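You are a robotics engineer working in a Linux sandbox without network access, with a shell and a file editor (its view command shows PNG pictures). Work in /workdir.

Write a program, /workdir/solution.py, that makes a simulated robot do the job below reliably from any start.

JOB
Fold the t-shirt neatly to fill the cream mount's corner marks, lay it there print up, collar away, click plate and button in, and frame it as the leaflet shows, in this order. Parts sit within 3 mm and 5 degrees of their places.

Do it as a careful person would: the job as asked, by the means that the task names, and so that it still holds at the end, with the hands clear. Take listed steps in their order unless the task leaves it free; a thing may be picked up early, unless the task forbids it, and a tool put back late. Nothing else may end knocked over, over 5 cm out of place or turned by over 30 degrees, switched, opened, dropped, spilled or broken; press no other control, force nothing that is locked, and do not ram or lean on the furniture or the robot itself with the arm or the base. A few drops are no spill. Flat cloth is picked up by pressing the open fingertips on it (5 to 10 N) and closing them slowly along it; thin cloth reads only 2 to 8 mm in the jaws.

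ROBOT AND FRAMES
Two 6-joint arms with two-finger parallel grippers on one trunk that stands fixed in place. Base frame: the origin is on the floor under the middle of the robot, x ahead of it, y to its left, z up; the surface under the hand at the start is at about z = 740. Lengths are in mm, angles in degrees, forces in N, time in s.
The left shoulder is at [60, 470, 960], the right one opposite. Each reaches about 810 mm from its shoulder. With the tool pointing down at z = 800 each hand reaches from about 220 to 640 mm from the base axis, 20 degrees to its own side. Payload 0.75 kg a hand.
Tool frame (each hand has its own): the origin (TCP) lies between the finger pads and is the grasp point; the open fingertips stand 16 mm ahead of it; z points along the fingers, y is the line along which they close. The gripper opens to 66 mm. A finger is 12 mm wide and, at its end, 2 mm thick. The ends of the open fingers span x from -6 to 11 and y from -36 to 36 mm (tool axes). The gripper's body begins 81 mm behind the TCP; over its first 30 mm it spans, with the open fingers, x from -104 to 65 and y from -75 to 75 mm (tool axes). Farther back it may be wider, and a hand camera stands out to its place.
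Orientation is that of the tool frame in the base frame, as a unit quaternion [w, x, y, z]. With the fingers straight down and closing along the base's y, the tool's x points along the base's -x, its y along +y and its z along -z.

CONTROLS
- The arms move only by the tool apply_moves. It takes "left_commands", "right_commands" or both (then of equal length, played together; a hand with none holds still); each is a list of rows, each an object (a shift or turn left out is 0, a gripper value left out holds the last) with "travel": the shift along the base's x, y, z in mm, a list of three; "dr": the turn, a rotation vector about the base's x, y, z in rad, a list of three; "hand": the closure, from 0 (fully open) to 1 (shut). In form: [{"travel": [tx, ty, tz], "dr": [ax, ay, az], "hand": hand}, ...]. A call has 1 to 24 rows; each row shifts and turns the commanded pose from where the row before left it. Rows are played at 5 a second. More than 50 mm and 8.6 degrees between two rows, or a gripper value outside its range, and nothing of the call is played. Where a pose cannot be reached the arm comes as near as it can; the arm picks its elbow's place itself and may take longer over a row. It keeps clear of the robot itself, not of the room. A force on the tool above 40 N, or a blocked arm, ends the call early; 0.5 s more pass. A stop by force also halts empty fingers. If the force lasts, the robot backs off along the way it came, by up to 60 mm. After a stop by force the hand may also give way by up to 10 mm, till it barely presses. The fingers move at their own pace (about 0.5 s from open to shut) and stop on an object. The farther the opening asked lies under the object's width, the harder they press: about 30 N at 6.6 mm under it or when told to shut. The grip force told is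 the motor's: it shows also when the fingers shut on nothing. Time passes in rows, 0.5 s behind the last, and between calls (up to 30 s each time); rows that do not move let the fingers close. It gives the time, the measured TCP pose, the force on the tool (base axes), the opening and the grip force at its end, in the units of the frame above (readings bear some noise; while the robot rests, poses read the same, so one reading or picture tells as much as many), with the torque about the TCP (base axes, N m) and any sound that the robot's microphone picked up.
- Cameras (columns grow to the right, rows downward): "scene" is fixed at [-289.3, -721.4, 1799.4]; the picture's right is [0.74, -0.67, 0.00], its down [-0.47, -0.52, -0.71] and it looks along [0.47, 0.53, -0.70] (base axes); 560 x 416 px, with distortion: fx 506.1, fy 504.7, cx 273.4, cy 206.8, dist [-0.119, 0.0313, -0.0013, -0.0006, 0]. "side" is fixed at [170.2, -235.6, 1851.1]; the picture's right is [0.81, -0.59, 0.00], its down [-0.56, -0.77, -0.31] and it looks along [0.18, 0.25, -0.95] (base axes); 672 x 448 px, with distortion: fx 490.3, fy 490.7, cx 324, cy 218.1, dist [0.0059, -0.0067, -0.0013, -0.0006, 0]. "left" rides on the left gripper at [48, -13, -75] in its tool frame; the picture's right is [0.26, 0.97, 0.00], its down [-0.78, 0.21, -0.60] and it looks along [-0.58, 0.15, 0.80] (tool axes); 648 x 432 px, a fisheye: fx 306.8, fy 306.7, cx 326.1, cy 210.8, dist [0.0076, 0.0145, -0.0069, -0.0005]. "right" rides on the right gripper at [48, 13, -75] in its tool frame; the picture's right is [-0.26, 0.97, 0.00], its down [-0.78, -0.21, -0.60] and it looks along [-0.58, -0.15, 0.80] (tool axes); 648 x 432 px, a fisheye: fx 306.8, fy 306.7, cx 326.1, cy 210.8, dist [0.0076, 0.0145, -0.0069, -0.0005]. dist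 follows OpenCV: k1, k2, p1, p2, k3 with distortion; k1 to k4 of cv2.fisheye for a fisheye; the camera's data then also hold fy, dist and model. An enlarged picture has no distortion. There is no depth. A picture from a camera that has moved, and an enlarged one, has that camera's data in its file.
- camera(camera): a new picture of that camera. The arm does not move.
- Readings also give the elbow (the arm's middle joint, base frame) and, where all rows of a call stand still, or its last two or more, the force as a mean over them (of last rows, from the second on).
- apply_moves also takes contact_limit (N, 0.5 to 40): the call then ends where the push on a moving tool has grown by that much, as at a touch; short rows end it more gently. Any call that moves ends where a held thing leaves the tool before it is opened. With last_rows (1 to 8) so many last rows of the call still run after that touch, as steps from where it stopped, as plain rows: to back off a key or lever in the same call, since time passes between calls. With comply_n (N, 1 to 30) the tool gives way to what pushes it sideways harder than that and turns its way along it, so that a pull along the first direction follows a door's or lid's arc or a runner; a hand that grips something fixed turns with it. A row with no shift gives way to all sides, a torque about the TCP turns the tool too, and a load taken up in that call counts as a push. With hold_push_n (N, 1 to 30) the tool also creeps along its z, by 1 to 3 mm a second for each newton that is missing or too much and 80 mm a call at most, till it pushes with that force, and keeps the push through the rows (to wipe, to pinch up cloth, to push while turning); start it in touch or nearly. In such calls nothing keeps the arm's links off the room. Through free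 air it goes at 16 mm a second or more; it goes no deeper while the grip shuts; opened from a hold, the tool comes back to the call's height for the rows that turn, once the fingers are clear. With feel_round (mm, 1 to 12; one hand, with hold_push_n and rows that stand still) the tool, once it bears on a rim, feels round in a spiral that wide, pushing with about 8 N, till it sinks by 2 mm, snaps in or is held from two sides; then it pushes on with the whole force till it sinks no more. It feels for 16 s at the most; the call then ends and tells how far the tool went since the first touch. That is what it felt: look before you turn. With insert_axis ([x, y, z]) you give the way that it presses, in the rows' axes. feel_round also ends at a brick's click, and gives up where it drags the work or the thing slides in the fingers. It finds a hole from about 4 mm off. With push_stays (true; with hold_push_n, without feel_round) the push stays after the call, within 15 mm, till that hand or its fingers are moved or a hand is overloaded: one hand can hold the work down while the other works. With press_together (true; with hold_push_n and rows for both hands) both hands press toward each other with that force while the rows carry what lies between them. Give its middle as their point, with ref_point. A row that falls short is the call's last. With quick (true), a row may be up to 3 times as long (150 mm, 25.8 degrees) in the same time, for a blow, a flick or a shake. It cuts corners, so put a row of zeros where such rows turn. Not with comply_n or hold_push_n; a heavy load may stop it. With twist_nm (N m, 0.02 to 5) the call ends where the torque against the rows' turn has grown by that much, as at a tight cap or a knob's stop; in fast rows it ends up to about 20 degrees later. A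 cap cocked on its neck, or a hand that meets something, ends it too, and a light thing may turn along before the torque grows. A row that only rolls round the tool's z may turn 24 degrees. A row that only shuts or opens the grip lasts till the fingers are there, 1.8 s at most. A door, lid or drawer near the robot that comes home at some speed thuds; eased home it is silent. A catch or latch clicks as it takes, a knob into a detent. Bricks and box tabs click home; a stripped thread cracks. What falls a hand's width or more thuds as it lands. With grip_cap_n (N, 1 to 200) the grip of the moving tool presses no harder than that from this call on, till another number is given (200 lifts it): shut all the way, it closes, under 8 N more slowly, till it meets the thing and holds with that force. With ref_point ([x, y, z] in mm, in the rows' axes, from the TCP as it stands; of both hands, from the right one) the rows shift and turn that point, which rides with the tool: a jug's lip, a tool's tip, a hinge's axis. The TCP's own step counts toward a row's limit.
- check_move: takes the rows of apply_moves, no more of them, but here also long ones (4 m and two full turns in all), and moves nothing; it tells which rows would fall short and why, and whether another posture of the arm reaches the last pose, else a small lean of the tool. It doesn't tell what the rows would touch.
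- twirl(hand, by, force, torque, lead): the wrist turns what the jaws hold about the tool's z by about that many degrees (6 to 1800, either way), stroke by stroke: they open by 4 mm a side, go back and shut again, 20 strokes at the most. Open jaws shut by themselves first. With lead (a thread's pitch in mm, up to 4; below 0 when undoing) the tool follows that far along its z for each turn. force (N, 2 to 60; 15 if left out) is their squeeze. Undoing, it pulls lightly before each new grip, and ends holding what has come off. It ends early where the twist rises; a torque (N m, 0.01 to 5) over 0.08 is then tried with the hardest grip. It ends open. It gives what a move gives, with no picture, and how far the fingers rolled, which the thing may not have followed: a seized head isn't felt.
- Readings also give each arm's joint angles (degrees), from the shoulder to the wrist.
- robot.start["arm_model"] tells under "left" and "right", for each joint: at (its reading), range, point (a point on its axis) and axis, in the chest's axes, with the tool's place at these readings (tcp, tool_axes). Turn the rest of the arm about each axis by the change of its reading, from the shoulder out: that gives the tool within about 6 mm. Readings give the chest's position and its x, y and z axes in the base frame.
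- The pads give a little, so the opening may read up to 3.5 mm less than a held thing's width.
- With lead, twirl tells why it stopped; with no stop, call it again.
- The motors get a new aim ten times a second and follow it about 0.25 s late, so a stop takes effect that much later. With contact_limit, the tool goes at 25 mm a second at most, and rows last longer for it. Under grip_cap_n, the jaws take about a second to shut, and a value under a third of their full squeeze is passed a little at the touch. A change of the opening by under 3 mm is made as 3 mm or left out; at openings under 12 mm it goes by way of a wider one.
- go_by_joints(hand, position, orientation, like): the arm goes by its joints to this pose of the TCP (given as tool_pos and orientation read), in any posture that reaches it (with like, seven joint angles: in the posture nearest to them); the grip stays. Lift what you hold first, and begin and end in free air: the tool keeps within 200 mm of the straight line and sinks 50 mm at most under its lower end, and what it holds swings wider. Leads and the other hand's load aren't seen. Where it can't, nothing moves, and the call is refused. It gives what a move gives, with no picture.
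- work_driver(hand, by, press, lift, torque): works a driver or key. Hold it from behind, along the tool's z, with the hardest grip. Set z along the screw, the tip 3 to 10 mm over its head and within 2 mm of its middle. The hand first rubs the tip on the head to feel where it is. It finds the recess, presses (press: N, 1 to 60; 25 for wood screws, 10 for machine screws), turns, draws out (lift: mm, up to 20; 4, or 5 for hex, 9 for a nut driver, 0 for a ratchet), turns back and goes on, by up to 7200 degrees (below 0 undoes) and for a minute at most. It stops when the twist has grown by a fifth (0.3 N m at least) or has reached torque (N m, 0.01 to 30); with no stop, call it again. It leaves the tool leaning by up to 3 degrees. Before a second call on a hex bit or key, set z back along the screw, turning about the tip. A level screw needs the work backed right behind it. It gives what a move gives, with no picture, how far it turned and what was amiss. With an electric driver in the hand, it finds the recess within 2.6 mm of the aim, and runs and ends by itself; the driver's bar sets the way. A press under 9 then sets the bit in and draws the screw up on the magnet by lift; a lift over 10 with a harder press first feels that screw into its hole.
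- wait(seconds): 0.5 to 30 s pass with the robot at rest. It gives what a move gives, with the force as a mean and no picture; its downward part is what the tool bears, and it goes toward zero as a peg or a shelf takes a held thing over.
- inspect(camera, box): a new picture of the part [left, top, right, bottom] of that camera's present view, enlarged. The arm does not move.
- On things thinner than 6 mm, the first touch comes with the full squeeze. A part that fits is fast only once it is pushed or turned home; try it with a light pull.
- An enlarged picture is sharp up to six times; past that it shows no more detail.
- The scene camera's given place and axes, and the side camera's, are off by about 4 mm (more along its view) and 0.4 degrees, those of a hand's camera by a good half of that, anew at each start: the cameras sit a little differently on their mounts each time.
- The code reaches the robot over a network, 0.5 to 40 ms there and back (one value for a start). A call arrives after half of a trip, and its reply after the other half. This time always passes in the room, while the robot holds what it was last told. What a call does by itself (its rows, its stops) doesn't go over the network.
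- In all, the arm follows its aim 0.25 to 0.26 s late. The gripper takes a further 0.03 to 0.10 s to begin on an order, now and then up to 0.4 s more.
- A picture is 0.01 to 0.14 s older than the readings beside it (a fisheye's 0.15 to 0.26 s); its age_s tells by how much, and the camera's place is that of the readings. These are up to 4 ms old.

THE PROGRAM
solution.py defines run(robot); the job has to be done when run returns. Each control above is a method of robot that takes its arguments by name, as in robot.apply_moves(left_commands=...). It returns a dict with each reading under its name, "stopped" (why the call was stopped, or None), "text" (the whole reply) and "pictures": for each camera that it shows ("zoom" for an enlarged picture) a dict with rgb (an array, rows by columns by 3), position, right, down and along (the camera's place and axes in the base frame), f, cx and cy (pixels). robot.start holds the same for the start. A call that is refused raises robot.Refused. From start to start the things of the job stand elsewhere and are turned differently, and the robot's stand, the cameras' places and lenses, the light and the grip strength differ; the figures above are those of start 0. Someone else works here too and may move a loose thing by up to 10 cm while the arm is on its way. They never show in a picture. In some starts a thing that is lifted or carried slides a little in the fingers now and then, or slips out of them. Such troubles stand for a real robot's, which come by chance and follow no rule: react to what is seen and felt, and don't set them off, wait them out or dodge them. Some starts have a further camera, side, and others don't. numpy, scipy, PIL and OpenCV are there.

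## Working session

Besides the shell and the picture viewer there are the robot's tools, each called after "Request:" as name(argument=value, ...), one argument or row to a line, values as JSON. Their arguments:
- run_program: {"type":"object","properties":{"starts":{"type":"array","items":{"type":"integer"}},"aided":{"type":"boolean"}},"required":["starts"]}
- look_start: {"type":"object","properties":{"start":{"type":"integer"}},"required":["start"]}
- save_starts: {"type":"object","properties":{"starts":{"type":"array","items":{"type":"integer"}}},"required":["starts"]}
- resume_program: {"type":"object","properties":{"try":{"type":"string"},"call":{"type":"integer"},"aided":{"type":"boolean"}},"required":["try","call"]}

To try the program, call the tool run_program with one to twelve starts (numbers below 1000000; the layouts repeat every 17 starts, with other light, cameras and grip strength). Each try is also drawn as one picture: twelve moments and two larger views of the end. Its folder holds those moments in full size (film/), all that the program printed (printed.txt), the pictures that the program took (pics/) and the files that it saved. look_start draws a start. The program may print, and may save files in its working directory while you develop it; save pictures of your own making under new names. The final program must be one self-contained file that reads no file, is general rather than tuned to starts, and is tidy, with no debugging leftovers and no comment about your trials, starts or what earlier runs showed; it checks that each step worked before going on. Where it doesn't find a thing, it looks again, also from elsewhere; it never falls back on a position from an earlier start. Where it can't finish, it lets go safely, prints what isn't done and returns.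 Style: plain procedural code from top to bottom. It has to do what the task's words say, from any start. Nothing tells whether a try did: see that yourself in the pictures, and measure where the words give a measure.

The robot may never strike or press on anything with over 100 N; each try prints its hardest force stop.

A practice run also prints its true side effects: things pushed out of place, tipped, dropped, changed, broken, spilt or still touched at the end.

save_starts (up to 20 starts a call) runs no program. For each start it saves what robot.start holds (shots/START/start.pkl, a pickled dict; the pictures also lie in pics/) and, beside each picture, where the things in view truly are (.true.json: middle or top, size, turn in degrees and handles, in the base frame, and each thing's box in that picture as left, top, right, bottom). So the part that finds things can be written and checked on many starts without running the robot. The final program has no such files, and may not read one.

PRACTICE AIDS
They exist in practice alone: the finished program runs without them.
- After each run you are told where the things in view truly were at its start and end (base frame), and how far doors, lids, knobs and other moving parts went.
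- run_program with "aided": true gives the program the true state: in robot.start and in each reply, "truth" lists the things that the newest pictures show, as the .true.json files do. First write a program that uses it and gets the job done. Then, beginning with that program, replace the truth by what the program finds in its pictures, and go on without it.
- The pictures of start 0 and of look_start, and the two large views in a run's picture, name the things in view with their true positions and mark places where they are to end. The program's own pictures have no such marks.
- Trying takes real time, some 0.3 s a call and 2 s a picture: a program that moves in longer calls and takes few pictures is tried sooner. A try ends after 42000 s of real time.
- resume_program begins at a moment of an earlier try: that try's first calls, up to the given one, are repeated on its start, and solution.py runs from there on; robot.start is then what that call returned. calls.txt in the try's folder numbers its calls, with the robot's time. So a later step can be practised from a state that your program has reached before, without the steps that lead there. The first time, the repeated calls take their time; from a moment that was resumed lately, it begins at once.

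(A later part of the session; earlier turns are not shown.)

```bash
cd /workdir; cat dev/base.py dev/p_1vision.py
```

```text
"""Folds the t-shirt onto the mount, clicks plate and button in and sets the frame round it."""
import re
from types import SimpleNamespace

import cv2
import numpy as np
from scipy.optimize import least_squares
from scipy.spatial import cKDTree
from scipy.spatial.transform import Rotation

HANDS = ('left', 'right')
SIDE = {'left': 1, 'right': -1}
UP = np.array([0.0, 0.0, 1.0])
TABLE = 740.0
BOARD = TABLE + 9
TIP = 16.0
UPPER_ARM, FOREARM, WRIST, ELBOW_SET = 305.9, 300.0, 199.8, 11.3
STIFFNESS = 1000 * np.array([230, 230, 200, 80, 80, 80])

robot = None
S = SimpleNamespace()


class Stuck(Exception):
    """A step of the job could not be done."""


# ---------------------------------------------------------------- geometry

def vec(*a):
    return np.array(a, float)


def norm(v):
    return float(np.linalg.norm(v))


def unit(v):
    return np.asarray(v, float) / max(norm(v), 1e-9)


def turn(rotation_vector):
    return Rotation.from_rotvec(rotation_vector).as_matrix()


def rotvec(R):
    return Rotation.from_matrix(R).as_rotvec()


def about_up(angle):
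    return turn(UP * np.radians(angle))


def heading(angle):
    return about_up(angle)[:, 0]


def angle_of(v):
    return float(np.degrees(np.arctan2(v[1], v[0])))


def nearest(angle, to, period=180):
    return to + (angle - to + period / 2) % period - period / 2


def level(p, z=TABLE):
    return vec(p[0], p[1], z)


def mirrored(half):
    return np.vstack([half, (half * (1, -1))[::-1]])


def attitude(yaw=0.0, lean=(0.0, 0.0)):
    """Fingers down, turned by yaw from closing along y, tips leaning toward lean (degrees, in x and y)."""
    return turn(np.radians([lean[1], -lean[0], 0.0])) @ about_up(yaw) @ np.diag([-1.0, 1.0, -1.0])


# ---------------------------------------------------------------- the arms

def shoulder(hand):
    return vec(60, 470 * SIDE[hand], 960)


def bearing(hand, p):
    return angle_of(np.asarray(p, float) - shoulder(hand))


def posture(hand, p, R):
    """Elbow and wrist for a tool pose, and the arm's margin to being stretched out or straight in the wrist."""
    wrist = p - WRIST * R[:, 2]
    w = wrist - shoulder(hand)
    d, outward = norm(w), unit(level(w, 0))
    spread = np.arccos(np.clip((UPPER_ARM ** 2 + d * d - FOREARM ** 2) / (2 * UPPER_ARM * d), -1, 1))
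    tilt = np.arctan2(norm(w[:2]), w[2]) - spread
    elbow = shoulder(hand) + UPPER_ARM * (np.sin(tilt) * outward + np.cos(tilt) * UP)
    forearm_lean, tool_lean = (np.degrees(np.arctan2(v @ outward, -v[2])) for v in (wrist - elbow, R[:, 2]))
    return elbow, wrist, min(UPPER_ARM + FOREARM - 4 - d, 4 * (67 + ELBOW_SET - np.degrees(tilt)), forearm_lean - tool_lean)


def arm_effects(hand, p, R, point):
    """Shift of a point on the tool and turn of the tool, for a radian of each joint and a mm of the arm's foot."""
    elbow, wrist, _ = posture(hand, p, R)
    across, forearm = heading(bearing(hand, wrist) + 90), unit(wrist - elbow)
    axes = [(shoulder(hand), UP), (shoulder(hand), across), (elbow, across), (wrist, forearm),
            (wrist, unit(np.cross(forearm, R[:, 2]))), (wrist, R[:, 2])]
    return np.c_[np.transpose([np.r_[np.cross(axis, point - origin), axis] for origin, axis in axes]), np.eye(6, 3)]


def offset_pose(hand, p, R, sign):
    """From a pose as read to the true one (sign 1) or back (sign -1)."""
    x = sign * arm_effects(hand, p, R, p) @ S.arm_error[hand]
    return p + x[:3], turn(x[3:]) @ R


def read_pose(hand):
    w, x, y, z = S.now[hand + '_orientation']
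    return vec(*S.now[hand + '_tool_pos']), Rotation.from_quat([x, y, z, w]).as_matrix()


def pose(hand):
    """True place of the fingertips' middle, and attitude."""
    p, R = offset_pose(hand, *read_pose(hand), 1)
    return p + TIP * R[:, 2], R


def tip_of(hand):
    return pose(hand)[0]


def aim_of(hand):
    return S.aim[hand][0]


def force(hand):
    return vec(*S.now[hand + '_contact_force'])


def gap(hand):
    return S.now[hand + '_finger_gap']


def note(reply):
    S.now.update({k: v for k, v in reply.items() if k != 'pictures'})
    S.clicks += bool(re.search(r'heard.*(snap|click)', reply['text']))
    return reply


def command_for(hand, p, R, push):
    """The pose to command so that the arm comes to read p, R while its fingertips push down with a force.

    It leads by the joints' sag, by their friction and by how far they yield to that force.
    """
    J = arm_effects(hand, p, R, p)[:, :6]
    before, Q = S.reading[hand]
    weights = np.repeat([1, 200], 3)
    turned = np.linalg.lstsq(J * weights[:, None], np.r_[p - before, rotvec(R @ Q.T)] * weights, rcond=0.02)[0]
    S.sense[hand], S.reading[hand] = np.clip(S.sense[hand] + np.degrees(turned) / 0.12, -1, 1), (p, R)
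    elbow, wrist, _ = posture(hand, p, R)
    reach, forearm = norm((wrist - shoulder(hand))[:2]), norm((wrist - elbow)[:2])
    sag, play = vec(0, -0.0024 * reach, -0.002 * forearm, 0, 0, 0), vec(0.28, 0.0013 * reach, 0.0019 * forearm, 0.06, 0.12, 0.28)
    yielded = -push * arm_effects(hand, p, R, p + TIP * R[:, 2])[2, :6] / STIFFNESS
    lead = J @ (np.radians(sag + play * S.sense[hand]) + yielded)
    return p + lead[:3], turn(lead[3:]) @ R


def take_stand(hand, keep_aim=False):
    """Reckons the next rows from where the hand has got to."""
    if not keep_aim:
        S.aim[hand], S.push[hand] = pose(hand), 0.0
    S.reading[hand] = read_pose(hand)
    S.sent[hand] = command_for(hand, *read_pose(hand), S.push[hand])


def begin(given):
    global robot
    robot = given
    S.now, S.reading, S.sent, S.aim, S.opening, S.push = {}, {}, {}, {}, {}, {}
    S.sense = {h: np.zeros(6) for h in HANDS}
    S.arm_error = {h: np.zeros(9) for h in HANDS}
    S.lens_error = {name: np.zeros(6) for name in robot.start['pictures']}
    S.cameras = {name: {**c, 'rgb': None, 'size': c['rgb'].shape[1::-1]} for name, c in robot.start['pictures'].items()}
    S.tint = {name: tint_of(c) for name, c in robot.start['pictures'].items()}
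    S.clicks, S.shirt_laid, S.seen = 0, False, {}
    note(robot.start)
    for h in HANDS:
        take_stand(h)
        S.opening[h] = min(gap(h), 66.0)


def spare_reach(hand, tip, R):
    return posture(hand, tip - TIP * R[:, 2], R)[2]


def within_reach(hand, tip, R):
    """The attitude, leant outward or inward as little as the arm needs to get to this point."""
    axis, leant = heading(bearing(hand, tip) - 90), []
    for angle in sorted(range(-35, 55), key=abs):
        leant.append(turn(np.radians(angle) * axis) @ R)
        if spare_reach(hand, tip, leant[-1]) > 8:
            return leant[-1]
    return max(leant, key=lambda each: spare_reach(hand, tip, each))


def way(tip=None, R=None, opening=None, push=0.0, speed=240.0, rows=1):
    """A waypoint of the fingertips; place, attitude and opening stay as they are if left out."""
    return SimpleNamespace(state=(tip, R, opening, push), speed=speed, rows=rows)


def wrist_turn(hand, start, end):
    """The turn about the vertical between two poses, the way round that the wrist's range allows."""
    first, last = (nearest(angle_of(-R[:, 0]), bearing(hand, tip), 360) for tip, R, *_ in (start, end))
    return last - first


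def plan(legs):
    """Poses, openings and pushes, row by row, for legs that each give a waypoint by hand. The hands keep in step."""
    hands = [h for h in HANDS if any(h in leg for leg in legs)]
    at = {h: (*S.aim[h], S.opening[h], S.push[h]) for h in hands}
    steps = []
    for leg in legs:
        to = {**at, **{h: tuple(old if new is None else new for old, new in zip(at[h], w.state)) for h, w in leg.items()}}
        spin = {h: wrist_turn(h, at[h], to[h]) for h in hands}
        lean = {h: rotvec(about_up(-spin[h]) @ to[h][1] @ at[h][1].T) for h in hands}
        n = int(np.ceil(max(max(w.rows, norm(to[h][0] - at[h][0]) * 5 / w.speed - 1e-6, np.hypot(spin[h], np.degrees(norm(lean[h]))) / 8)
                            for h, w in leg.items())))
        for s in np.arange(1, n + 1) / n:
            step = {}
            for h in hands:
                tip, opening, push = (at[h][i] + s * (to[h][i] - at[h][i]) for i in (0, 2, 3))
                step[h] = (tip, within_reach(h, tip, about_up(s * spin[h]) @ turn(s * lean[h]) @ at[h][1]), opening, push)
            steps.append(step)
        at = to
    return steps


def rows_for(step):
    """Command rows by hand that lead to one planned step, each within a row's limits."""
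    moves = {}
    for h, (tip, R, opening, push) in step.items():
        p, Q = command_for(h, *offset_pose(h, tip - TIP * R[:, 2], R, -1), push)
        moves[h] = (p - S.sent[h][0], rotvec(Q @ S.sent[h][1].T), 1 - float(np.clip(opening, 0, 66)) / 66)
        S.sent[h], S.aim[h], S.opening[h], S.push[h] = (p, Q), (tip, R), opening, push
    n = 1 + int(max(max(norm(shift) / 49.9, np.degrees(norm(spin)) / 8.55) for shift, spin, _ in moves.values()))
    return n * [{h: {'travel': (shift / n).tolist(), 'dr': (spin / n).tolist(), 'hand': closure}
                 for h, (shift, spin, closure) in moves.items()}]


def move(legs, **options):
    """Plays the legs, going on past any step that falls short. False if the robot was stopped."""
    steps = plan(legs)
    hands = list(steps[0])
    while steps:
        rows = [(index, row) for index, step in enumerate(steps) for row in rows_for(step)]
        for played in (rows[first:first + 24] for first in range(0, len(rows), 24)):
            reply = note(robot.apply_moves(**{h + '_commands': [row[h] for _, row in played] for h in hands}, **options))
            short = re.search(r'out of reach.*?row (\d+)', reply['text'])
            if short or reply['stopped']:
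                break
        for h in hands:
            take_stand(h, keep_aim=not reply['stopped'])
        if reply['stopped']:
            return False
        steps = steps[played[int(short[1]) - 1 if short else -1][0] + 1:]
    return True


def go(hand, *ways, **options):
    return move([{hand: w} for w in ways], **options)


def go_both(*pairs, **options):
    return move([dict(zip(HANDS, pair)) for pair in pairs], **options)


def settle(*hands, within=1.5, degrees=1.0, rounds=3):
    """Goes on toward their aims till the hands rest there."""
    for _ in range(rounds):
        off = [h for h in hands if norm((aim_of(h) - tip_of(h)) * (1, 1, 0.6)) > within
               or np.degrees(norm(rotvec(S.aim[h][1] @ pose(h)[1].T))) > degrees]
        if not off or not move([{h: way() for h in off}]):
            break


def home_in(hand, tip, R, within=0.6):
    """Comes down to a pose, each time by the same way, so that the joints' friction errs alike and can be allowed for."""
    aside = 5 * heading(bearing(hand, tip) + 135)
    for _ in range(3):
        go(hand, way(tip + aside + 8 * UP, R), way(), way(tip + 8 * UP), way(tip, speed=20))
        if norm((tip_of(hand) - tip)[:2]) < within:
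            break
    S.aim[hand] = level(tip_of(hand), tip[2]), pose(hand)[1]


# ---------------------------------------------------------------- cameras

def project(c, points):
    d = np.asarray(points, float) - c['position']
    x, y, z = d @ c['right'], d @ c['down'], d @ c['along']
    k = c.get('dist')
    if c.get('model') == 'fisheye':
        r = np.maximum(np.hypot(x, y), 1e-9)
        t = np.minimum(np.arctan2(r, z), 1.5)
        g = t * (1 + k[0] * t ** 2 + k[1] * t ** 4 + k[2] * t ** 6 + k[3] * t ** 8) / r
        u, v = x * g, y * g
    else:
        z = np.maximum(z, 1e-3)
        u, v = x / z, y / z
        if k is not None:
            r2 = np.minimum(u * u + v * v, 1.5)
            g = 1 + k[0] * r2 + k[1] * r2 ** 2 + k[4] * r2 ** 3
            u, v = (u * g + 2 * k[2] * u * v + k[3] * (r2 + 2 * u * u),
                    v * g + k[2] * (r2 + 2 * v * v) + 2 * k[3] * u * v)
    return np.stack([c['f'] * u + c['cx'], c.get('fy', c['f']) * v + c['cy']], -1)


def sample(image, uv, border=np.nan):
    flat = np.asarray(uv, np.float32).reshape(len(uv), -1, 2)
    values = cv2.remap(image, flat[..., 0], flat[..., 1], cv2.INTER_LINEAR, borderValue=border)
    return values.reshape(uv.shape[:-1] + image.shape[2:])


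def moved(c, x):
    R = turn(x[3:])
    return {**c, 'position': c['position'] + x[:3], **{k: R @ c[k] for k in ('right', 'down', 'along')}}


def tint_of(c):
    """Gains that give the table its usual green in a camera's pictures."""
    rgb = chart(c, vec(450, 0, TABLE), (200, 450), 4.0).rgb
    red, warm = hues(rgb)
    table = (abs(warm - red - 0.36) < 0.2) & (rgb[..., 1] > 50) & (rgb.max(-1) < 240)
    return np.exp([-np.median(np.r_[red[table] + 0.2, 0]), 0, np.median(np.r_[warm[table] - 0.15, 0])])


def corrected(name, c):
    """A picture without its colour cast and with its camera at the calibrated pose."""
    x = S.lens_error[name]
    if name in HANDS:
        p, R = read_pose(name)
        x = np.r_[R @ x[:3], R @ x[3:]] + arm_effects(name, p, R, c['position']) @ S.arm_error[name]
    if c['rgb'] is not None:
        c = {**c, 'rgb': np.where(c['rgb'] < 254, np.minimum(c['rgb'] * S.tint[name] + 0.5, 255), 255).astype(np.uint8)}
    return moved(c, x)


def picture(name):
    """A new picture. A hand's camera lags, so its arm is given time to come to rest."""
    if name in HANDS:
        note(robot.wait(seconds=0.5))
        take_stand(name, keep_aim=True)
    return corrected(name, robot.camera(camera=name)['pictures'][name])


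def enlarged(name, c, centre, half, axes=np.eye(3)):
    """An enlarged picture of a square in the plane of the first two axes, from the camera that c describes."""
    size = vec(*S.cameras[name]['size'])
    uv = project(c, centre + half * vec([1, 1, 0], [1, -1, 0], [-1, 1, 0], [-1, -1, 0]) @ axes.T)
    box = np.r_[np.clip(uv.min(0), 0, size - 40), np.clip(uv.max(0), 40, size)]
    return corrected(name, robot.inspect(camera=name, box=[int(v) for v in box])['pictures']['zoom'])


def fixed_cameras():
    """Names of the fixed cameras; first the overhead one, which looks down most steeply."""
    return sorted(set(S.cameras) - set(HANDS), key=lambda name: S.cameras[name]['along'][2])


def view(name, centre, half):
    return enlarged(name, corrected(name, S.cameras[name]), centre, half)


def chart(c, centre, half, step=1.0, axes=np.eye(3)):
    """The picture laid onto the plane through centre; rows go along the first axis, columns along the second."""
    s, t = (np.arange(-h, h + step / 2, step) for h in np.broadcast_to(half, 2))
    points = centre + np.stack(np.meshgrid(s, t, [0.0], indexing='ij'), -1)[:, :, 0] @ axes.T
    return SimpleNamespace(rgb=sample(c['rgb'], project(c, points), 0), points=points, step=step)


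def square_to(eye, centre):
    """Axes of the plane through a point that lies square to the line of sight; the third points at the eye."""
    toward = unit(eye - centre)
    across = unit(np.cross(UP, toward))
    return np.c_[np.cross(across, toward), across, toward]


def hues(rgb):
    """Logarithms of red over green and of green over blue."""
    v = np.log(cv2.blur(rgb.astype(np.float32), (3, 3)) + 2)
    return v[..., 0] - v[..., 1], v[..., 1] - v[..., 2]


def yellow(rgb):
    red, warm = hues(rgb)
    return (red > -0.07) & (warm - 0.7 * red > 0.42) & (rgb.max(-1) > 40)


def green(rgb):
    red, warm = hues(rgb)
    return (warm - red > 0.19) & (red < -0.04)


def blue(rgb):
    return (hues(rgb)[1] < -0.15) & (rgb[..., 2] > 30)


def white(rgb):
    red, warm = hues(rgb)
    return (abs(warm - red) < 0.19) & (abs(red) < 0.12) & (rgb[..., 1] > 70)


def dark(rgb):
    return ~green(rgb) & (abs(hues(rgb)[0]) < 0.25) & (rgb.max(-1) < 120)


def pale(rgb):
    red, warm = hues(rgb)
    return (red > -0.08) & (red < 0.25) & (abs(warm - 0.7 * red - 0.1) < 0.3) & (rgb[..., 1] > 0.45 * np.percentile(rgb[..., 1], 99))


def disc(n):
    return cv2.getStructuringElement(cv2.MORPH_ELLIPSE, (int(n) | 1, int(n) | 1))


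def opened(mask, n):
    return cv2.morphologyEx(mask.astype(np.uint8), cv2.MORPH_OPEN, disc(n)) > 0


def closed(mask, n):
    return cv2.morphologyEx(mask.astype(np.uint8), cv2.MORPH_CLOSE, disc(n)) > 0


def outlines(m, mask):
    """Outlines of the patches of a mask on a chart, in the base frame, the largest first."""
    found = cv2.findContours(mask.astype(np.uint8), cv2.RETR_LIST, cv2.CHAIN_APPROX_NONE)[0]
    return [m.points[line[:, 0, 1], line[:, 0, 0]] for line in sorted(found, key=cv2.contourArea, reverse=True)]


def area(line):
    return cv2.contourArea(line[:, :2].astype(np.float32))


def box_round(line, toward=0.0):
    """The tightest rectangle round an outline: middle, yaw (the one nearest to toward), length and width."""
    yaw = nearest(cv2.minAreaRect(line[:, :2].astype(np.float32))[2], toward, 90)
    local = line @ about_up(yaw)
    length, width = np.ptp(local[:, :2], axis=0)
    return SimpleNamespace(middle=about_up(yaw) @ (local.min(0) + local.max(0)) / 2, yaw=yaw, length=length, width=width)


def off_box(half):
    return lambda q: (abs(q[..., :2]) - half).max(-1)


def best_match(m, mask, bands, reach, turn_step):
    """Where and how turned a pattern matches a mask best. bands gives its parts, each with what a full cover of it scores."""
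    s = np.arange(-reach, reach + m.step / 2, m.step)
    grid = np.stack(np.meshgrid(s, s, [0.0], indexing='ij'), -1)[:, :, 0]
    best = SimpleNamespace(score=-np.inf)
    for yaw in range(-90, 90, turn_step):
        weights = sum(worth * band / band.sum() for worth, band in bands(grid @ about_up(yaw)))
        score = cv2.filter2D(mask.astype(np.float32), -1, weights, borderType=cv2.BORDER_REPLICATE)
        if score.max() > best.score:
            best = SimpleNamespace(score=score.max(), middle=m.points[np.unravel_index(score.argmax(), score.shape)], R=about_up(yaw))
    return best


def fit_solid(views, distance, height, top, R, spreads, scale):
    """Pose of an upright prism whose silhouette fits the outlines seen from each eye, and the outlines' misses.

    distance tells how far points lie outside its cross-section; spreads, how far off the first guess may be.
    """
    eyes = np.vstack([np.broadcast_to(eye, line.shape) for eye, line in views])
    rays = np.vstack([line for _, line in views]) - eyes

    def misses(x, use):
        Q = turn(x[3:]) @ R
        start, ahead = (eyes[use] - top - x[:3]) @ Q, rays[use] @ Q
        return np.min([distance(start - ahead * (start[:, 2:] + depth) / ahead[:, 2:])
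                       for depth in np.linspace(0, height, 7 if height else 1)], 0)

    def softened(y, use, tolerance):
        off = misses(y, use)
        return np.r_[np.sign(off) * np.sqrt(np.log1p((off / tolerance) ** 2) * 30 / max(len(off), 1)) * tolerance / scale, y / spreads]

    x, every = np.zeros(6), slice(None)
    for tolerance in (4 * scale, 2 * scale, scale):
        x = least_squares(softened, x, args=(abs(misses(x, every)) < 5 * tolerance, tolerance), x_scale=spreads, ftol=1e-4).x
    return SimpleNamespace(top=top + x[:3], R=turn(x[3:]) @ R, misses=abs(misses(x, every)))
```

```bash
cd /workdir; cat dev/p_2calib.py dev/p_3things.py
```

```text
# ---------------------------------------------------------------- the mount, and calibration by it

MOUNT = vec(135, 95)
MARKS = vec(90, 76.2)


def on_mount(x, y, z=BOARD):
    return level(S.mount + vec(x, y, 0), z)


def spot_mount(c, centre, half):
    """Middle of the pale rectangle of the mount's size, or None."""
    m = chart(c, centre, half, 4.0)
    mask = pale(m.rgb).astype(np.float32)
    inner, outer = (tuple(int(v) for v in (MOUNT[::-1] + rim) / 2) for rim in (0, 20))
    inside, whole = (cv2.boxFilter(mask, -1, k, normalize=False, borderType=cv2.BORDER_CONSTANT) for k in (inner, outer))
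    score = inside / np.prod(inner) - (whole - inside) / (np.prod(outer) - np.prod(inner))
    return m.points[np.unravel_index(score.argmax(), score.shape)] if score.max() > 0.55 else None


def mount_lines():
    """Points along the mount's edges and corner marks, the ways across them, and which lie on marks."""
    points, across, marks = [], [], []
    for corner in vec([1, 1], [-1, 1], [-1, -1], [1, -1]):
        for axis in np.eye(2):
            along = corner * axis[::-1]
            for half, inward, mark in ((MOUNT, np.linspace(6, MOUNT @ abs(along) - 4, 12), False),
                                       (MARKS, np.linspace(4, 13, 4), True)):
                points += [on_mount(*(corner * half - along * s)) for s in inward]
                across += len(inward) * [np.r_[corner * axis, 0]]
                marks += len(inward) * [mark]
    return np.array(points), np.array(across), np.array(marks)


def sight_mount(c, x):
    """How far a picture's camera stands off its pose, refined from x on the mount's edges and marks; or None."""
    shade = cv2.GaussianBlur(c['rgb'][..., 0].astype(np.float32), (0, 0), 0.7)
    fingers = opened(closed((c['rgb'].max(2) < 100) & ~green(c['rgb']), 3), 11)
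    shade[cv2.dilate(fingers.astype(np.uint8), disc(7)) > 0] = np.nan
    points, across, marks = mount_lines()
    index = np.arange(len(points))
    for reach in (16, 8, 5, 3, 3):
        seen = moved(c, x)
        uv = project(seen, points)
        normal = (project(seen, points + np.cross(across, UP)) - uv)[:, ::-1] * (1, -1)
        normal *= np.sign(((project(seen, points + across) - uv) * normal).sum(1, keepdims=True))
        normal /= np.maximum(np.linalg.norm(normal, axis=1, keepdims=True), 1e-9)
        s = np.arange(-reach - 3, reach + 3.1, 0.5)
        probe = sample(shade, uv[:, None] + s[:, None] * normal[:, None])
        score = np.nan_to_num(np.where(marks[:, None], np.minimum(probe[:, :-12], probe[:, 12:]) - probe[:, 6:-6],
                                       probe[:, 4:-8] - probe[:, 8:-4]))
        k = np.clip(score.argmax(1), 1, score.shape[1] - 2)
        before, peak, after = (score[index, k + i] for i in (-1, 0, 1))
        found = uv + normal * (s[k + 6] + 0.25 * np.clip((before - after) / (before - 2 * peak + after - 1e-6), -2, 2))[:, None]
        use = (peak > 20) & (~marks | (reach < 6))

        def misses(y):
            return np.r_[((project(moved(c, y), points[use]) - found[use]) * normal[use]).sum(1), y[:3] / 60, y[3:] / 0.3]

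        fit = least_squares(misses, x, loss='cauchy', f_scale=reach / 6, x_scale=[1, 1, 1, 0.005, 0.005, 0.005])
        x = fit.x
    good = abs(fit.fun[:-6]) < 0.7
    if good.sum() < 60 or marks[use][good].sum() < 8 or norm(x[:3]) > 32:
        return None
    return SimpleNamespace(off=x, covariance=0.5 ** 2 * np.linalg.inv(fit.jac.T @ fit.jac + 1e-9 * np.eye(6)), points=good.sum())


def sight_mount_afar(c):
    """The same for a camera that may be some degrees off, or see only a part of the mount."""
    found = spot_mount(c, S.mount, 330)
    guesses = [S.mount] if found is None else [found + vec(x, 0, 0) for x in (0, -20, 20)]
    fits = [sight_mount(c, np.r_[0, 0, 0, np.cross(unit(each - c['position']), unit(S.mount - c['position']))]) for each in guesses]
    return max(filter(None, fits), key=lambda fit: fit.points, default=None)


def sight_fingers(hand, pictures):
    """Shift of a hand's camera in tool axes, judged by where the open fingers' corners show; or None."""
    c, (p, R) = pictures[-1], read_pose(hand)
    shade = np.max([each['rgb'][..., 1] for each in pictures], 0).astype(np.float32)
    corners = p + vec([8.7, gap(hand) / 2 + 1, TIP], [8.7, -gap(hand) / 2 - 1, TIP]) @ R.T
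    window = np.stack(np.meshgrid(*2 * [np.arange(-26, 26, 0.25)]), -1)
    found = []
    for corner in corners:
        uv = project(c, corner)
        ahead = window @ unit(project(c, corner + R @ vec(1, 0, 1)) - uv)
        patch = sample(shade, uv + window, 0)
        dark = opened(patch < (np.percentile(patch, 5) + np.percentile(patch[ahead > 5], 15)) / 2, 5)
        if not dark.any():
            return None
        found.append(uv + window[dark & (ahead > ahead[dark].max() - 0.5)].mean(0))
    fit = least_squares(lambda x: np.r_[(project(c, corners - R @ x) - found).ravel(), x / 10], np.zeros(3))
    return fit.x if abs(fit.fun).max() < 1.5 and norm(fit.x) < 9 else None


def sightings_by(hand, stands):
    """Sightings of the mount by a hand's camera, each with what the unknown errors would add to it."""
    sightings, pictures = [], []
    for tip in stands:
        if len(sightings) == 3:
            break
        go(hand, way(tip, attitude(angle_of(S.mount - tip) - 8 * SIDE[hand]), 66), way())
        c, (p, R) = picture(hand), read_pose(hand)
        pictures.append(c)
        sighting = sight_mount_afar(c)
        if sighting is not None:
            effects = np.c_[np.kron(np.eye(2), R), arm_effects(hand, p, R, c['position'])]
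            sightings.append((hand, 1, effects, sighting.off, sighting.covariance + np.diag(np.repeat([0.6, 0.0025], 3) ** 2)))
    if len(sightings) < 2:
        raise Stuck('the %s hand could not be calibrated on the mount' % hand)
    shift = sight_fingers(hand, pictures)
    if shift is not None:
        sightings.append((hand, 0, np.eye(3, 15), shift, 0.7 ** 2 * np.eye(3)))
    return sightings


def solve_errors(sightings):
    """Finds the mount's place and the errors of cameras and joints that explain the sightings best."""
    spreads = {'mount': vec(30, 30)}
    for name in S.cameras:
        spreads[name] = (np.repeat([2.5, 0.004, 0.015, 0.005, 0.04, 6], [3, 3, 1, 2, 3, 3]) if name in HANDS
                         else np.repeat([5, 0.008], 3))
    ends = dict(zip(spreads, np.cumsum([len(v) for v in spreads.values()])))
    columns = {name: slice(ends[name] - len(spreads[name]), ends[name]) for name in spreads}
    weight = np.diag(np.concatenate(list(spreads.values())) ** -2.0)
    pull = np.zeros(len(weight))
    for name, by_mount, effects, x, covariance in sightings:
        A = np.zeros((len(x), len(weight)))
        A[:, columns['mount']] = -by_mount * np.eye(len(x), 2)
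        A[:, columns[name]] = effects
        weight += A.T @ np.linalg.solve(covariance, A)
        pull += A.T @ np.linalg.solve(covariance, x)
    errors = np.linalg.solve(weight, pull)
    S.mount = S.mount + np.r_[errors[:2], 0]
    for name in S.cameras:
        S.lens_error[name] = errors[columns[name]][:6]
    for h in HANDS:
        S.arm_error[h] = errors[columns[h]][6:]
        take_stand(h)


def clearance(hand, tip, points):
    """How far an arm keeps from the overhead camera's lines of sight to some points."""
    elbow, wrist, _ = posture(hand, tip, attitude())
    eye = S.cameras[fixed_cameras()[0]]['position']
    arm = np.vstack([np.linspace(a, b, 8) for a, b in ((shoulder(hand), elbow), (elbow, wrist), (wrist, tip))])
    return np.linalg.norm(np.cross((arm - eye)[:, None], [unit(p - eye) for p in points]), axis=2).min()


def rest(hand):
    """The waypoint where a hand is out of the overhead camera's way, above all to the place being watched."""
    table = [vec(x, y, TABLE) for x in (250, 420, 600) for y in range(-450, 301, 75)]
    watched = [S.watched + vec(x, y, 0) for x in (-170, 0, 170) for y in (-170, 0, 170)]
    stands = ((170, 640, 1040), (70, 680, 1040), (260, 850, 950), (70, 910, 950), (330, 600, 1000), (480, 680, 950), (380, 880, 950))
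    tip = max((vec(x, y * SIDE[hand], z) for x, y, z in stands),
              key=lambda each: min(clearance(hand, each, table), 85) + 4 * min(clearance(hand, each, watched), 75))
    return way(tip, attitude(bearing(hand, tip) - 27 * SIDE[hand]))


def stand_back(*hands):
    move([{h: way(level(aim_of(h), max(aim_of(h)[2], 860))) for h in hands}, {h: rest(h) for h in hands}])


def calibrate():
    S.watched = vec(470, -250, TABLE)
    go_both([rest(h) for h in HANDS], [way(), way()])
    for name in 2 * fixed_cameras():
        S.mount = spot_mount(picture(name), vec(480, -100, BOARD), (340, 700))
        if S.mount is not None:
            break
    else:
        raise Stuck('the mount was not found')
    sightings = []
    for name in fixed_cameras():
        sighting = sight_mount_afar(view(name, S.mount, 200))
        if sighting is not None:
            sightings.append((name, 1, np.eye(6), sighting.off, sighting.covariance))
    y = max(S.mount[1] + 300, -60)
    stands = {'right': [on_mount(-150, 0, 920), on_mount(-20, -110, 930), vec(420, y - 100, 960)],
              'left': [vec(370, y, 990), vec(470, y + 10, 930), vec(330, y - 60, 920)]}
    for h in ('right', 'left'):
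        sightings += sightings_by(h, stands[h] + [tip + 70 * UP for tip in stands[h]])
        go(h, rest(h))
    solve_errors(sightings)


# ---------------------------------------------------------------- finding things

FRAME, FRAME_WALL, FRAME_HEIGHT = vec(150.5, 110.5), 13.6, 48.0
FRAME_TOP = TABLE + FRAME_HEIGHT
LABEL, BUTTON_RADIUS, PART_HEIGHT, PEG = vec(30, 8), 12.0, 10.0, 7.0
PART_TOP = TABLE + PEG + PART_HEIGHT
BUTTON_STANCES = ((0, 12.0), (32, 10.2), (93, 12.2), (180, 5.0))
LYING, HELD = vec(8, 8, 0.1, 0.001, 0.001, 0.05), vec(8, 8, 8, 0.05, 0.05, 0.05)


def spot_frame(c, centre, half):
    """Rough pose of the frame as it lies on the table, or None."""
    def bands(q):
        off = abs(off_box(FRAME)(q) + FRAME_WALL / 2)
        return (1, off < 6), (-1, abs(off - 14) < 5)

    top, foot = (chart(c, level(centre, z), half, 4.0) for z in (FRAME_TOP - 3, TABLE + 3))
    match = best_match(top, white(top.rgb) & white(foot.rgb), bands, 200, 3)
    return SimpleNamespace(top=level(match.middle, FRAME_TOP), R=match.R) if match.score > 0.3 else None


def sight_frame(cameras, guess, spreads):
    """The frame's pose, refined on its outline against the table, or None."""
    views = []
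    for name in cameras:
        c = view(name, guess.top, 215)
        m = chart(c, guess.top - 24 * UP, FRAME + 45, 0.7, about_up(angle_of(guess.R[:, 0])))
        lit = cv2.erode((m.rgb.max(-1) > 45).astype(np.uint8), disc(7))
        table = closed(opened(green(m.rgb), 3), 3)
        edge = table ^ np.roll(table, 1, 0) | table ^ np.roll(table, 1, 1)
        views.append((c['position'], m.points[edge & (lit > 0)][::4]))
    fit = fit_solid(views, off_box(FRAME), FRAME_HEIGHT, guess.top, guess.R, spreads, 0.5)
    return fit if (fit.misses < 1.2).sum() > 110 * len(views) else None


def lying_frame(name, guess):
    """The frame's pose where it lies, or None. Over the mount it may lie askew."""
    if abs(guess.top - S.mount)[1] < MOUNT[1] + abs(guess.R[1, :2]) @ FRAME:
        return sight_frame(fixed_cameras(), guess, HELD)
    return sight_frame([name], guess, LYING)


def find_frame(near=None):
    for name in 2 * fixed_cameras():
        found = near and lying_frame(name, near)
        if not found:
            guess = spot_frame(picture(name), on_mount(-20, 300), (260, 620))
            found = guess and lying_frame(name, guess)
        if found:
            return found
    raise Stuck('the frame was not found')


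def spot_button(c, centre, half, step=1.0):
    """Outline of the blue button, or None."""
    m = chart(c, centre, half, step)
    lines = [line for line in outlines(m, opened(closed(blue(m.rgb), 3 / step), 8 / step))
             if max(200, 1.1 * np.linalg.norm(line - line.mean(0), axis=1).max() ** 2) < area(line) < 1000]
    return min(lines, key=lambda line: norm(line.mean(0) - centre), default=None)


def spot_label(c, centre, half, step=1.0):
    """Outline of the plate's bright label within its dark rim, or None."""
    m = chart(c, centre, half, step)
    red = m.rgb[..., 0]
    brightest, coloured = cv2.dilate(red, disc(max(3 / step, 7))), ~green(m.rgb) & (red > 55)
    for share in (0.6, 0.75, 0.85, 0.45):
        for line in outlines(m, coloured & (red > share * brightest)):
            if 450 < area(line) < 1150:
                box = box_round(line)
                width, length = sorted((box.length, box.width))
                if abs(length - 2 * LABEL[0]) < 6 and 9 < width < 19 and area(line) > 0.8 * length * width:
                    return line
    return None


def spot_flank(c, centre, half, step=1.0):
    """Corners of the dark band that the plate shows when it lies on its side or back, with label or pegs by it; or None."""
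    def bands(q):
        s, d = abs(q[..., 0]), abs(q[..., 1])
        return (1, (s < 31) & (d < 4.5)), (-1, (abs(s - 42) < 4) & (d < 5)), (-0.7, (s < 31) & (abs(d - 22) < 4))

    m = chart(c, centre, half, max(step, 0.8))
    match = best_match(m, dark(m.rgb), bands, 48, 4)
    coloured = sum(hues(chart(c, match.middle, (28, 16), 0.4, match.R).rgb)) > 0.35
    return match.middle + mirrored(vec([-32, 5], [32, 5])) @ match.R[:, :2].T if match.score > 0.8 and coloured.mean() > 0.008 else None


def peg_side(c, middle, yaw):
    """The way that the brown pegs point from a plate that lies on its side."""
    def brown(side):
        spots = [chart(c, middle + about_up(yaw) @ vec(s, 10 * side, -8), 5, 0.3, about_up(yaw)) for s in (-20, 20, -7, 7)]
        return np.dot([hues(m.rgb)[0].mean() for m in spots], (1, 1, -1, -1))

    say('pegs', brown(1), brown(-1))
    return max((1, -1), key=brown) * heading(yaw + 90)


def sight_pegs_up(c, middle, yaw):
    """Pose of a plate that lies on its back, where its pegs show against its dark underside; or None."""
    m = chart(c, middle - 5 * UP, (40, 24), 0.3, about_up(yaw))
    pegs = [line.mean(0) for line in outlines(m, opened((hues(m.rgb)[0] > 0.22) | ~dark(m.rgb) & ~green(m.rgb), 7)) if 6 < area(line) < 60]
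    pegs = [peg for peg in pegs if dark(chart(c, peg, 6, 0.3, about_up(yaw)).rgb).mean() > 0.6]
    if len(pegs) != 2 or abs(norm(pegs[0] - pegs[1]) - 40) > 5:
        return None
    return SimpleNamespace(top=np.mean(pegs, 0) - 15 * UP, R=attitude(angle_of(pegs[0] - pegs[1])))


def long_way(line):
    box = box_round(line)
    return box.middle, box.yaw + 90 * (box.width > box.length)


def sight_plate(c, line):
    """Pose of the plate's top from its label's outline, its first axis the way that the words run."""
    middle, yaw = long_way(line)
    fit = min((fit_solid([(c['position'], line[::3])], off_box(LABEL), 0, middle, about_up(yaw) @ turn([roll, 0, 0]),
                         vec(5, 5, 5, 0.4, 0.1, 0.2), 0.2) for roll in (-0.5, 0, 0.5)),
              key=lambda each: np.minimum(each.misses, 0.5).mean())
    s, t = np.arange(-21, 21.1, 0.25), np.arange(-1.5, 1.6, 0.25)
    shade = sample(c['rgb'][..., 0].astype(np.float32),
                   project(c, fit.top + s[:, None, None] * fit.R[:, 0] + t[:, None] * fit.R[:, 1]), 0).mean(1)
    first_gap, last_gap = (shade[abs(s - at) < 0.9].mean() / shade[abs(abs(s - at) - 2.8) < 1.3].mean() for at in (-17, 17))
    if last_gap > first_gap:
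        fit.R = fit.R @ about_up(180)
    say('words', round(abs(first_gap - last_gap), 2))
    return fit


def tangent_planes(c, line, ways):
    """Outward normals of the planes through the camera that touch an outline from some directions."""
    rays = line - c['position']
    ahead = unit(rays.mean(0))
    ways = ways - np.outer(np.dot(ways, ahead), ahead)
    normals = ways - np.outer((rays / (rays @ ahead)[:, None] @ ways.T).max(0), ahead)
    return normals / np.linalg.norm(normals, axis=1, keepdims=True)


def fit_button(c, normals, middle, R, spreads):
    """The button with these axes, its disc shifted from middle so as to touch the planes best.

    Its cost tells how badly it fits, and whether the brown peg shows where it should.
    """
    slope = normals @ R[:, 2]
    extent = (BUTTON_RADIUS - 1) * np.sqrt(1 - np.minimum(slope ** 2, 1)) + (PART_HEIGHT / 2 - 1) * abs(slope) + 1
    off = wanted = normals @ (c['position'] - middle) - extent
    for tolerance in (30, 2, 1, 0.5, 0.25, 0.25, 0.25):
        weighted = normals.T * 12 / len(off) / (tolerance ** 2 + off ** 2) * max(tolerance / 0.25, 1) ** 2
        shift = np.linalg.solve(weighted @ normals + np.diag(spreads ** -2.0), weighted @ wanted)
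        off = wanted - normals @ shift
    cost = 6 * np.log1p((off / 0.25) ** 2).mean() + norm(shift / spreads) ** 2 / 2
    peg = middle + shift - 9.5 * R[:, 2]
    if unit(c['position'] - peg) @ R[:, 2] < 0.25:
        cost += 2 if np.median(hues(chart(c, peg, 1.2, 0.3, square_to(c['position'], peg)).rgb)[0]) < 0.13 else -2
    return SimpleNamespace(top=middle + shift + PART_HEIGHT / 2 * R[:, 2], R=R, cost=cost)


def ground_under(p):
    """Height of what a part rests on at a place, and how well that is known."""
    off = abs(p - S.mount)[:2]
    if S.shirt_laid and (off < MARKS + 3).all():
        return BOARD + 12, 8
    return (BOARD if (off < MOUNT).all() else TABLE), (4 if abs(max(off - MOUNT)) < 12 else 1.5)


def sight_button(c, line):
    """Pose of a button that stands on its peg, has tipped, stands on its rim or lies upside down."""
    normals = tangent_planes(c, line, [heading(angle) for angle in range(0, 360, 6)])
    ray, (ground, spread) = line.mean(0) - c['position'], ground_under(line.mean(0))
    fits = [fit_button(c, normals, c['position'] + ray * (ground + height - c['position'][2]) / ray[2],
                       about_up(yaw) @ turn([0, np.radians(tilt), 0]), vec(20, 20, spread))
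            for tilt, height in BUTTON_STANCES for yaw in range(0, 360 if tilt % 180 else 1, 10)]
    best = min(fits[1:], key=lambda each: each.cost)
    say('costs', round(fits[0].cost, 2), round(best.cost, 2))
    return best if best.cost < 0.7 * fits[0].cost - 0.2 else fits[0]


def middle_of(part):
    return part.top - PART_HEIGHT / 2 * part.R[:, 2]


def tilt_of(thing):
    return float(np.degrees(np.arccos(np.clip(thing.R[2, 2], -1, 1))))


def find_hole(c, place):
    """The peg hole near where it is expected, or None."""
    m = chart(c, place, 11, 0.2)
    red = m.rgb[..., 0]
    dots = [line.mean(0) for line in outlines(m, red < 0.55 * np.percentile(red, 70))
            if 9 < area(line) < 30 and np.ptp(line, axis=0).max() < 7]
    return min(dots, key=lambda dot: norm(dot - place), default=None)
```

```bash
cd /workdir; cat dev/p_5frame.py dev/p_6shirt.py dev/p_8run.py
```

```text
# ---------------------------------------------------------------- the frame

def frame_grip(hand, frame):
    """Where and how to grip a long wall, so that the hand faces ahead once that wall is on its own side."""
    sides = [sign * frame.R[:, 1] for sign in (1, -1)]
    out = min(sides, key=lambda side: abs(norm((frame.top + FRAME[1] * side - shoulder(hand))[:2]) - 400) - 300 * SIDE[hand] * side[1])
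    return frame.top + (FRAME[1] - FRAME_WALL / 2) * out - 22 * UP, attitude(angle_of(out) - 90 * SIDE[hand]), out


def holds_frame(hand):
    return abs(gap(hand) - FRAME_WALL) < 4


def take_frame(hand, frame):
    """Grips the frame by a long wall. Gives its pose in the hand, its second axis toward that wall; or None."""
    tip, R, out = frame_grip(hand, frame)
    go(hand, way(level(aim_of(hand), max(aim_of(hand)[2], 870))), way(tip + 70 * UP, R, 44),
       way(tip + 35 * UP, opening=30 if norm((tip - S.mount)[:2]) < 160 else 44))
    settle(hand, within=2.5, degrees=1.5)
    if norm(frame_grip(hand, find_frame(frame))[0] - tip) > 8:
        return None
    if not (go(hand, way(tip, speed=60), way(), way(opening=0, rows=3), way()) and holds_frame(hand)):
        return None
    frame = find_frame(frame)
    say('frame', hand, frame.top, round(angle_of(frame.R[:, 0]), 1), round(tilt_of(frame), 1))
    if frame.R[:, 1] @ out < 0:
        frame.R = frame.R @ about_up(180)
    return hold_of(hand, frame)


def square_for(hand):
    """The frame's axes with its long walls along x and the held one on the hand's own side."""
    return about_up(90 - 90 * SIDE[hand])


def carry_frame(hand, hold, middle, lift):
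    """Carries the held frame to above a place and turns it square. False if that went wrong."""
    now = carried(hand, hold)
    first = angle_of(now.R[:, 0])
    last = nearest(angle_of(square_for(hand)[:, 0]), first, 360)
    ways = [way(*bring(hold, level(now.top, FRAME_TOP + lift), about_up(first)), speed=120)]
    for s in np.linspace(0, 1, 3 + int(abs(last - first) / 12))[1:]:
        top = level(now.top + s * (2 - s) * (middle - now.top), FRAME_TOP + lift)
        ways.append(way(*bring(hold, top, about_up(first + s * s * (last - first))), speed=150))
    return go(hand, *ways, way()) and holds_frame(hand)


def leave_frame(hand):
    go(hand, way(), way(opening=max(S.opening[hand], 26), rows=2), way(), way(aim_of(hand) + 30 * UP, speed=80))
    stand_back(hand)


def shift_frame(frame, middle):
    """Moves the frame to another place on the table with the left hand."""
    hold = take_frame('left', frame)
    if hold:
        carry_frame('left', hold, middle, 22)
        now = carried('left', hold)
        if holds_frame('left'):
            tip, R = bring(hold, level(now.top, FRAME_TOP), about_up(angle_of(now.R[:, 0])))
            go('left', way(tip + 10 * UP, R, speed=150), way(tip - 2 * UP, speed=50))
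    leave_frame('left')


def frame_beyond(y):
    """Sees to it that the frame lies to the left of a line, as far as the table has room."""
    for _ in range(5):
        frame = find_frame()
        if frame.top[1] - abs(frame.R[1, :2]) @ FRAME > min(y, S.mount[1] + 595):
            return
        shift_frame(frame, vec(S.mount[0] - 30, min(y + 155, S.mount[1] + 715), 0))
    raise Stuck('the frame could not be moved out of the way')


def lower_frame(hold):
    """Lines the held frame up with the mount by sight and lets it down round it, feeling about if it catches."""
    def at(lift, shift=0 * UP, **options):
        return way(*bring(hold, on_mount(0, 0, FRAME_TOP + lift) + shift, square_for('right')), **options)

    for lift in (50, 30, 16):
        go('right', at(lift, speed=80))
        settle('right', within=1, degrees=0.4)
        if not holds_frame('right'):
            return
        seen = sight_frame(fixed_cameras(), carried('right', hold), HELD)
        say('air', lift, seen and (seen.top - S.mount, seen.top - carried('right', hold).top, np.degrees(rotvec(seen.R @ square_for('right').T))))
        hold = hold_of('right', seen) if seen else hold
    go('right', at(14, speed=80))
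    settle('right', within=0.7, degrees=0.3, rounds=5)
    go('right', at(-2, speed=30), way())
    for radius in (2.5, 5):
        say('down', carried('right', hold).top - S.mount, np.degrees(rotvec(carried('right', hold).R @ square_for('right').T)))
        if carried('right', hold).top[2] < FRAME_TOP + 3.5:
            break
        go('right', *[at(1, radius * heading(angle), rows=2) for angle in range(0, 361, 45)], at(-2, rows=2), way())


def frame_sits(frame):
    say('sits', frame.top - S.mount, round(tilt_of(frame), 1), round(nearest(angle_of(frame.R[:, 0]), 0), 1))
    return norm((frame.top - S.mount)[:2]) < 4.5 and frame.top[2] < FRAME_TOP + 3.2 and abs(nearest(angle_of(frame.R[:, 0]), 0)) < 3


def set_frame():
    """Sets the frame round the mount; the left hand brings it within the right one's reach first."""
    relay, near = vec(min(S.mount[0] - 10, 490), max(S.mount[1] + 235, 0), 0), None
    for _ in range(9):
        frame = find_frame(near)
        if frame_sits(frame):
            return
        near = None
        if norm((frame_grip('right', frame)[0] - shoulder('right'))[:2]) > 600:
            shift_frame(frame, relay)
            continue
        hold = take_frame('right', frame)
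        if hold and carry_frame('right', hold, S.mount, 68):
            lower_frame(hold)
            near = SimpleNamespace(top=on_mount(0, 0, FRAME_TOP), R=np.eye(3))
        leave_frame('right')
    raise Stuck('the frame does not sit round the mount')


# ---------------------------------------------------------------- seeing the shirt

def cloth(m):
    """Mask of the shirt on a chart; in sunlight parts of its yellow are bleached."""
    off = m.points - S.mount
    beside_mount = (abs(off[..., :2]) > MOUNT + 20).any(-1) & (off[..., 0] < 180)
    bleached = (m.rgb[..., 0] >= 250) & (m.rgb[..., 1] >= 235) & (beside_mount | (m.rgb[..., 1] >= 245) & (m.rgb[..., 2] < 190))
    mask = opened(closed(yellow(m.rgb) | bleached, 3), 7 / m.step)
    patches = cv2.connectedComponents(mask.astype(np.uint8))[1]
    return mask & (np.bincount(patches.ravel(), opened(yellow(m.rgb), 3).ravel()) * m.step ** 2 > 700)[patches]


def find_shirt(centre, half=240, step=1.0):
    """The shirt's outline and area. Where an arm hides it from the overhead camera, the other camera fills in."""
    for _ in range(2):
        mask, hidden = False, True
        for name in fixed_cameras():
            m = chart(view(name, centre, np.max(half)), centre, half, step)
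            mask = mask | hidden & cloth(m)
            hidden = opened(~mask & ~green(m.rgb) & (m.rgb.max(-1) < 125), 25 / step)
            if not (hidden & (cv2.dilate(mask.astype(np.uint8), disc(12 / step)) > 0)).any() and mask.any():
                break
        lines = [line for line in outlines(m, closed(mask, 5 / step)) if area(line) > 8000]
        if lines:
            return SimpleNamespace(line=lines[0], area=area(lines[0]))
        stand_back(*HANDS)
        half = np.max(half) + 150
    raise Stuck('the shirt was not found')


def along(polygon, step=3.0):
    """Points along a closed, level polygon."""
    polygon = np.c_[polygon, np.zeros(len(polygon))]
    return np.vstack([np.linspace(a, b, int(norm(b - a) / step) + 1, endpoint=False) for a, b in zip(polygon, np.roll(polygon, -1, 0))])


def fit_shape(line, model, guesses):
    """Origin and axes at which a model's points fit an outline best, and how far they lie off it."""
    tree, fits = cKDTree(line), []
    for origin, R in guesses:
        for _ in range(30):
            misses, index = tree.query(origin + model @ R.T)
            weights = 1 / (1 + (misses / 8) ** 2)
            a, b = np.average(model, 0, weights), np.average(line[index], 0, weights)
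            H = (line[index] - b).T @ ((model - a) * weights[:, None])
            R = about_up(angle_of((H[0, 0] + H[1, 1], H[1, 0] - H[0, 1])))
            origin = b - R @ a
        fits.append(SimpleNamespace(origin=origin, R=R, misses=misses))
    return min(fits, key=lambda fit: np.minimum(fit.misses, 25).mean())


def centred(line, model, yaws):
    return [(line.mean(0) - about_up(yaw) @ model.mean(0), about_up(yaw)) for yaw in yaws]


def farthest(line, near, direction, within=30):
    """The outline's tip in a direction, among its points near a place."""
    distance = np.linalg.norm((line - near)[:, :2], axis=1)
    points = line[distance < max(within, distance.min() + 5)]
    reach = points @ unit(direction)
    return points[reach > reach.max() - 1.5].mean(0)


HEAP = along(vec([0, 2], [-24, -36], [-22, -59], [55, -148], [96, -156], [127, -151], [171, -107], [180, -60], [171, 1],
                 [134, -1], [62, -13], [36, -24]))
FOLD = 69.0
FLAT = along(mirrored(vec([0, 126], [198, 130], [200, 156], [260, 156], [290, 140], [345, 42], [332, 18])))


def find_heap():
    """The heap's pose, the hem corner that sticks out of it and its sleeve tip."""
    S.watched = find_shirt(on_mount(-20, 300, TABLE + 5), (200, 320), 2.0).line.mean(0)
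    stand_back(*HANDS)
    line = find_shirt(S.watched, 170).line
    heap = fit_shape(line, HEAP, centred(line, HEAP, range(0, 360, 20)))
    heap.line, heap.yaw = line, angle_of(heap.R[:, 0])
    heap.corner = level(farthest(line, heap.origin, heap.R @ heading(130)))
    heap.sleeve = level(farthest(line, on_shirt(heap, 180, 0), heap.R @ heading(50), 45))
    say('heap', heap.origin, round(heap.yaw, 1), (heap.corner - heap.origin) @ heap.R, (heap.sleeve - heap.origin) @ heap.R, np.percentile(heap.misses, [50, 90]))
    return heap


def has_moved(heap):
    """Whether cloth shows well outside the outline that the heap had."""
    m = chart(view(fixed_cameras()[0], heap.line.mean(0), 220), heap.line.mean(0), 220, 2.0)
    before = heap.line[:, :2].astype(np.float32)
    line = np.vstack([heap.line] + [each for each in outlines(m, cloth(m)) if area(each) > 3000])
    outside = [cv2.pointPolygonTest(before, (float(x), float(y)), True) < -10 for x, y, _ in line[::3]]
    say('moved', sum(outside))
    return sum(outside) > 8


def on_shirt(shirt, s, d, z=TABLE):
    return level(shirt.origin + shirt.R @ vec(s, d, 0), z)


def side_edge(shirt, s, side):
    """How far from the middle line the shirt's edge lies on one side, this far from the hem."""
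    local = (shirt.line - shirt.origin) @ shirt.R
    off = abs(local[:, 0] - s)
    return (side * local[off < off.min() + 6, 1]).max()


def fold_zone():
    return vec(S.edge + 170, S.lane, TABLE + 5)


def fit_laid(shirt, model, guesses):
    """Fits a model to the outline of the laid-out shirt, and runs its middle line through the collar.

    The line keeps a little to the left, since the right side, folded last, makes the thicker edge.
    """
    vars(shirt).update(vars(fit_shape(shirt.line, model, guesses)))
    collar = np.mean([farthest(shirt.line, on_shirt(shirt, 345, 40 * side), shirt.R[:, 0], 28) for side in (1, -1)], 0)
    shirt.R = about_up(angle_of(collar + 4 * shirt.R[:, 1] - shirt.origin))


def find_laid():
    """The shirt as it lies spread out, face down."""
    shirt = find_shirt(fold_zone())
    fit_laid(shirt, FLAT, centred(shirt.line, FLAT, (-20, 0, 20)))
    say('flat', shirt.origin, round(angle_of(shirt.R[:, 0]), 1), round(shirt.area), np.percentile(shirt.misses, [50, 90, 100]), edges(shirt))
    return shirt


def follow(shirt, folded):
    """Measures the shirt anew after the sides of these hands have been folded in."""
    right, left = (FOLD if h in folded else np.inf for h in HANDS[::-1])
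    shirt.line = find_shirt(fold_zone()).line
    fit_laid(shirt, np.clip(FLAT, (-np.inf, -right, 0), (np.inf, left, 0)), [(shirt.origin, shirt.R)])
    say('edges', shirt.origin, round(angle_of(shirt.R[:, 0]), 1), edges(shirt))


def widest(shirt, side, first, last):
    """Where on a stretch of one side the edge stands out farthest: how far from the hem and from the middle line."""
    local = (shirt.line - shirt.origin) @ shirt.R
    s, d = local[(local[:, 0] > first) & (local[:, 0] < last), :2].T * vec([1], [side])
    return s[d > d.max() - 4].mean(), d.max()


def hem_corner(shirt, side):
    """How far from the hem and from the middle line the hem's corner on one side lies."""
    s, d, _ = (farthest(shirt.line, on_shirt(shirt, 0, side * 126), shirt.R @ vec(-1, side, 0), 45) - shirt.origin) @ shirt.R
    return s, side * d


def find_packet(centre, toward):
    shirt = find_shirt(centre, 170)
    packet = box_round(shirt.line, toward)
    say('packet', packet.middle - centre, 'yaw %.1f size %.0f %.0f fill %.2f' % (packet.yaw, packet.length, packet.width, shirt.area / packet.length / packet.width))
    return packet


# ---------------------------------------------------------------- the job

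def let_go():
    """Sets down whatever the hands still hold and takes them out of the way."""
    for h in HANDS:
        if S.opening[h] == 0 and gap(h) > 0.8:
            go(h, way(level(aim_of(h), TABLE + 10), speed=100), contact_limit=8)
        go(h, way(opening=max(gap(h) + 12, 30), rows=3))
    stand_back(*HANDS)


def run(given):
    begin(given)
    to_do = ['fold the shirt', 'lay it on the mount', 'click the plate in', 'click the button in', 'set the frame']
    try:
        calibrate()
        packet = fold_shirt()
        to_do.pop(0)
        lay_on_mount(packet)
        to_do.pop(0)
        for name in ('plate', 'button'):
            click_in(name)
            to_do.pop(0)
        square_up(16)
        set_frame()
        print('Done.')
    except (Stuck, robot.Refused) as trouble:
        print('Not done: %s (%s).' % (', '.join(to_do), trouble))
        let_go()
```

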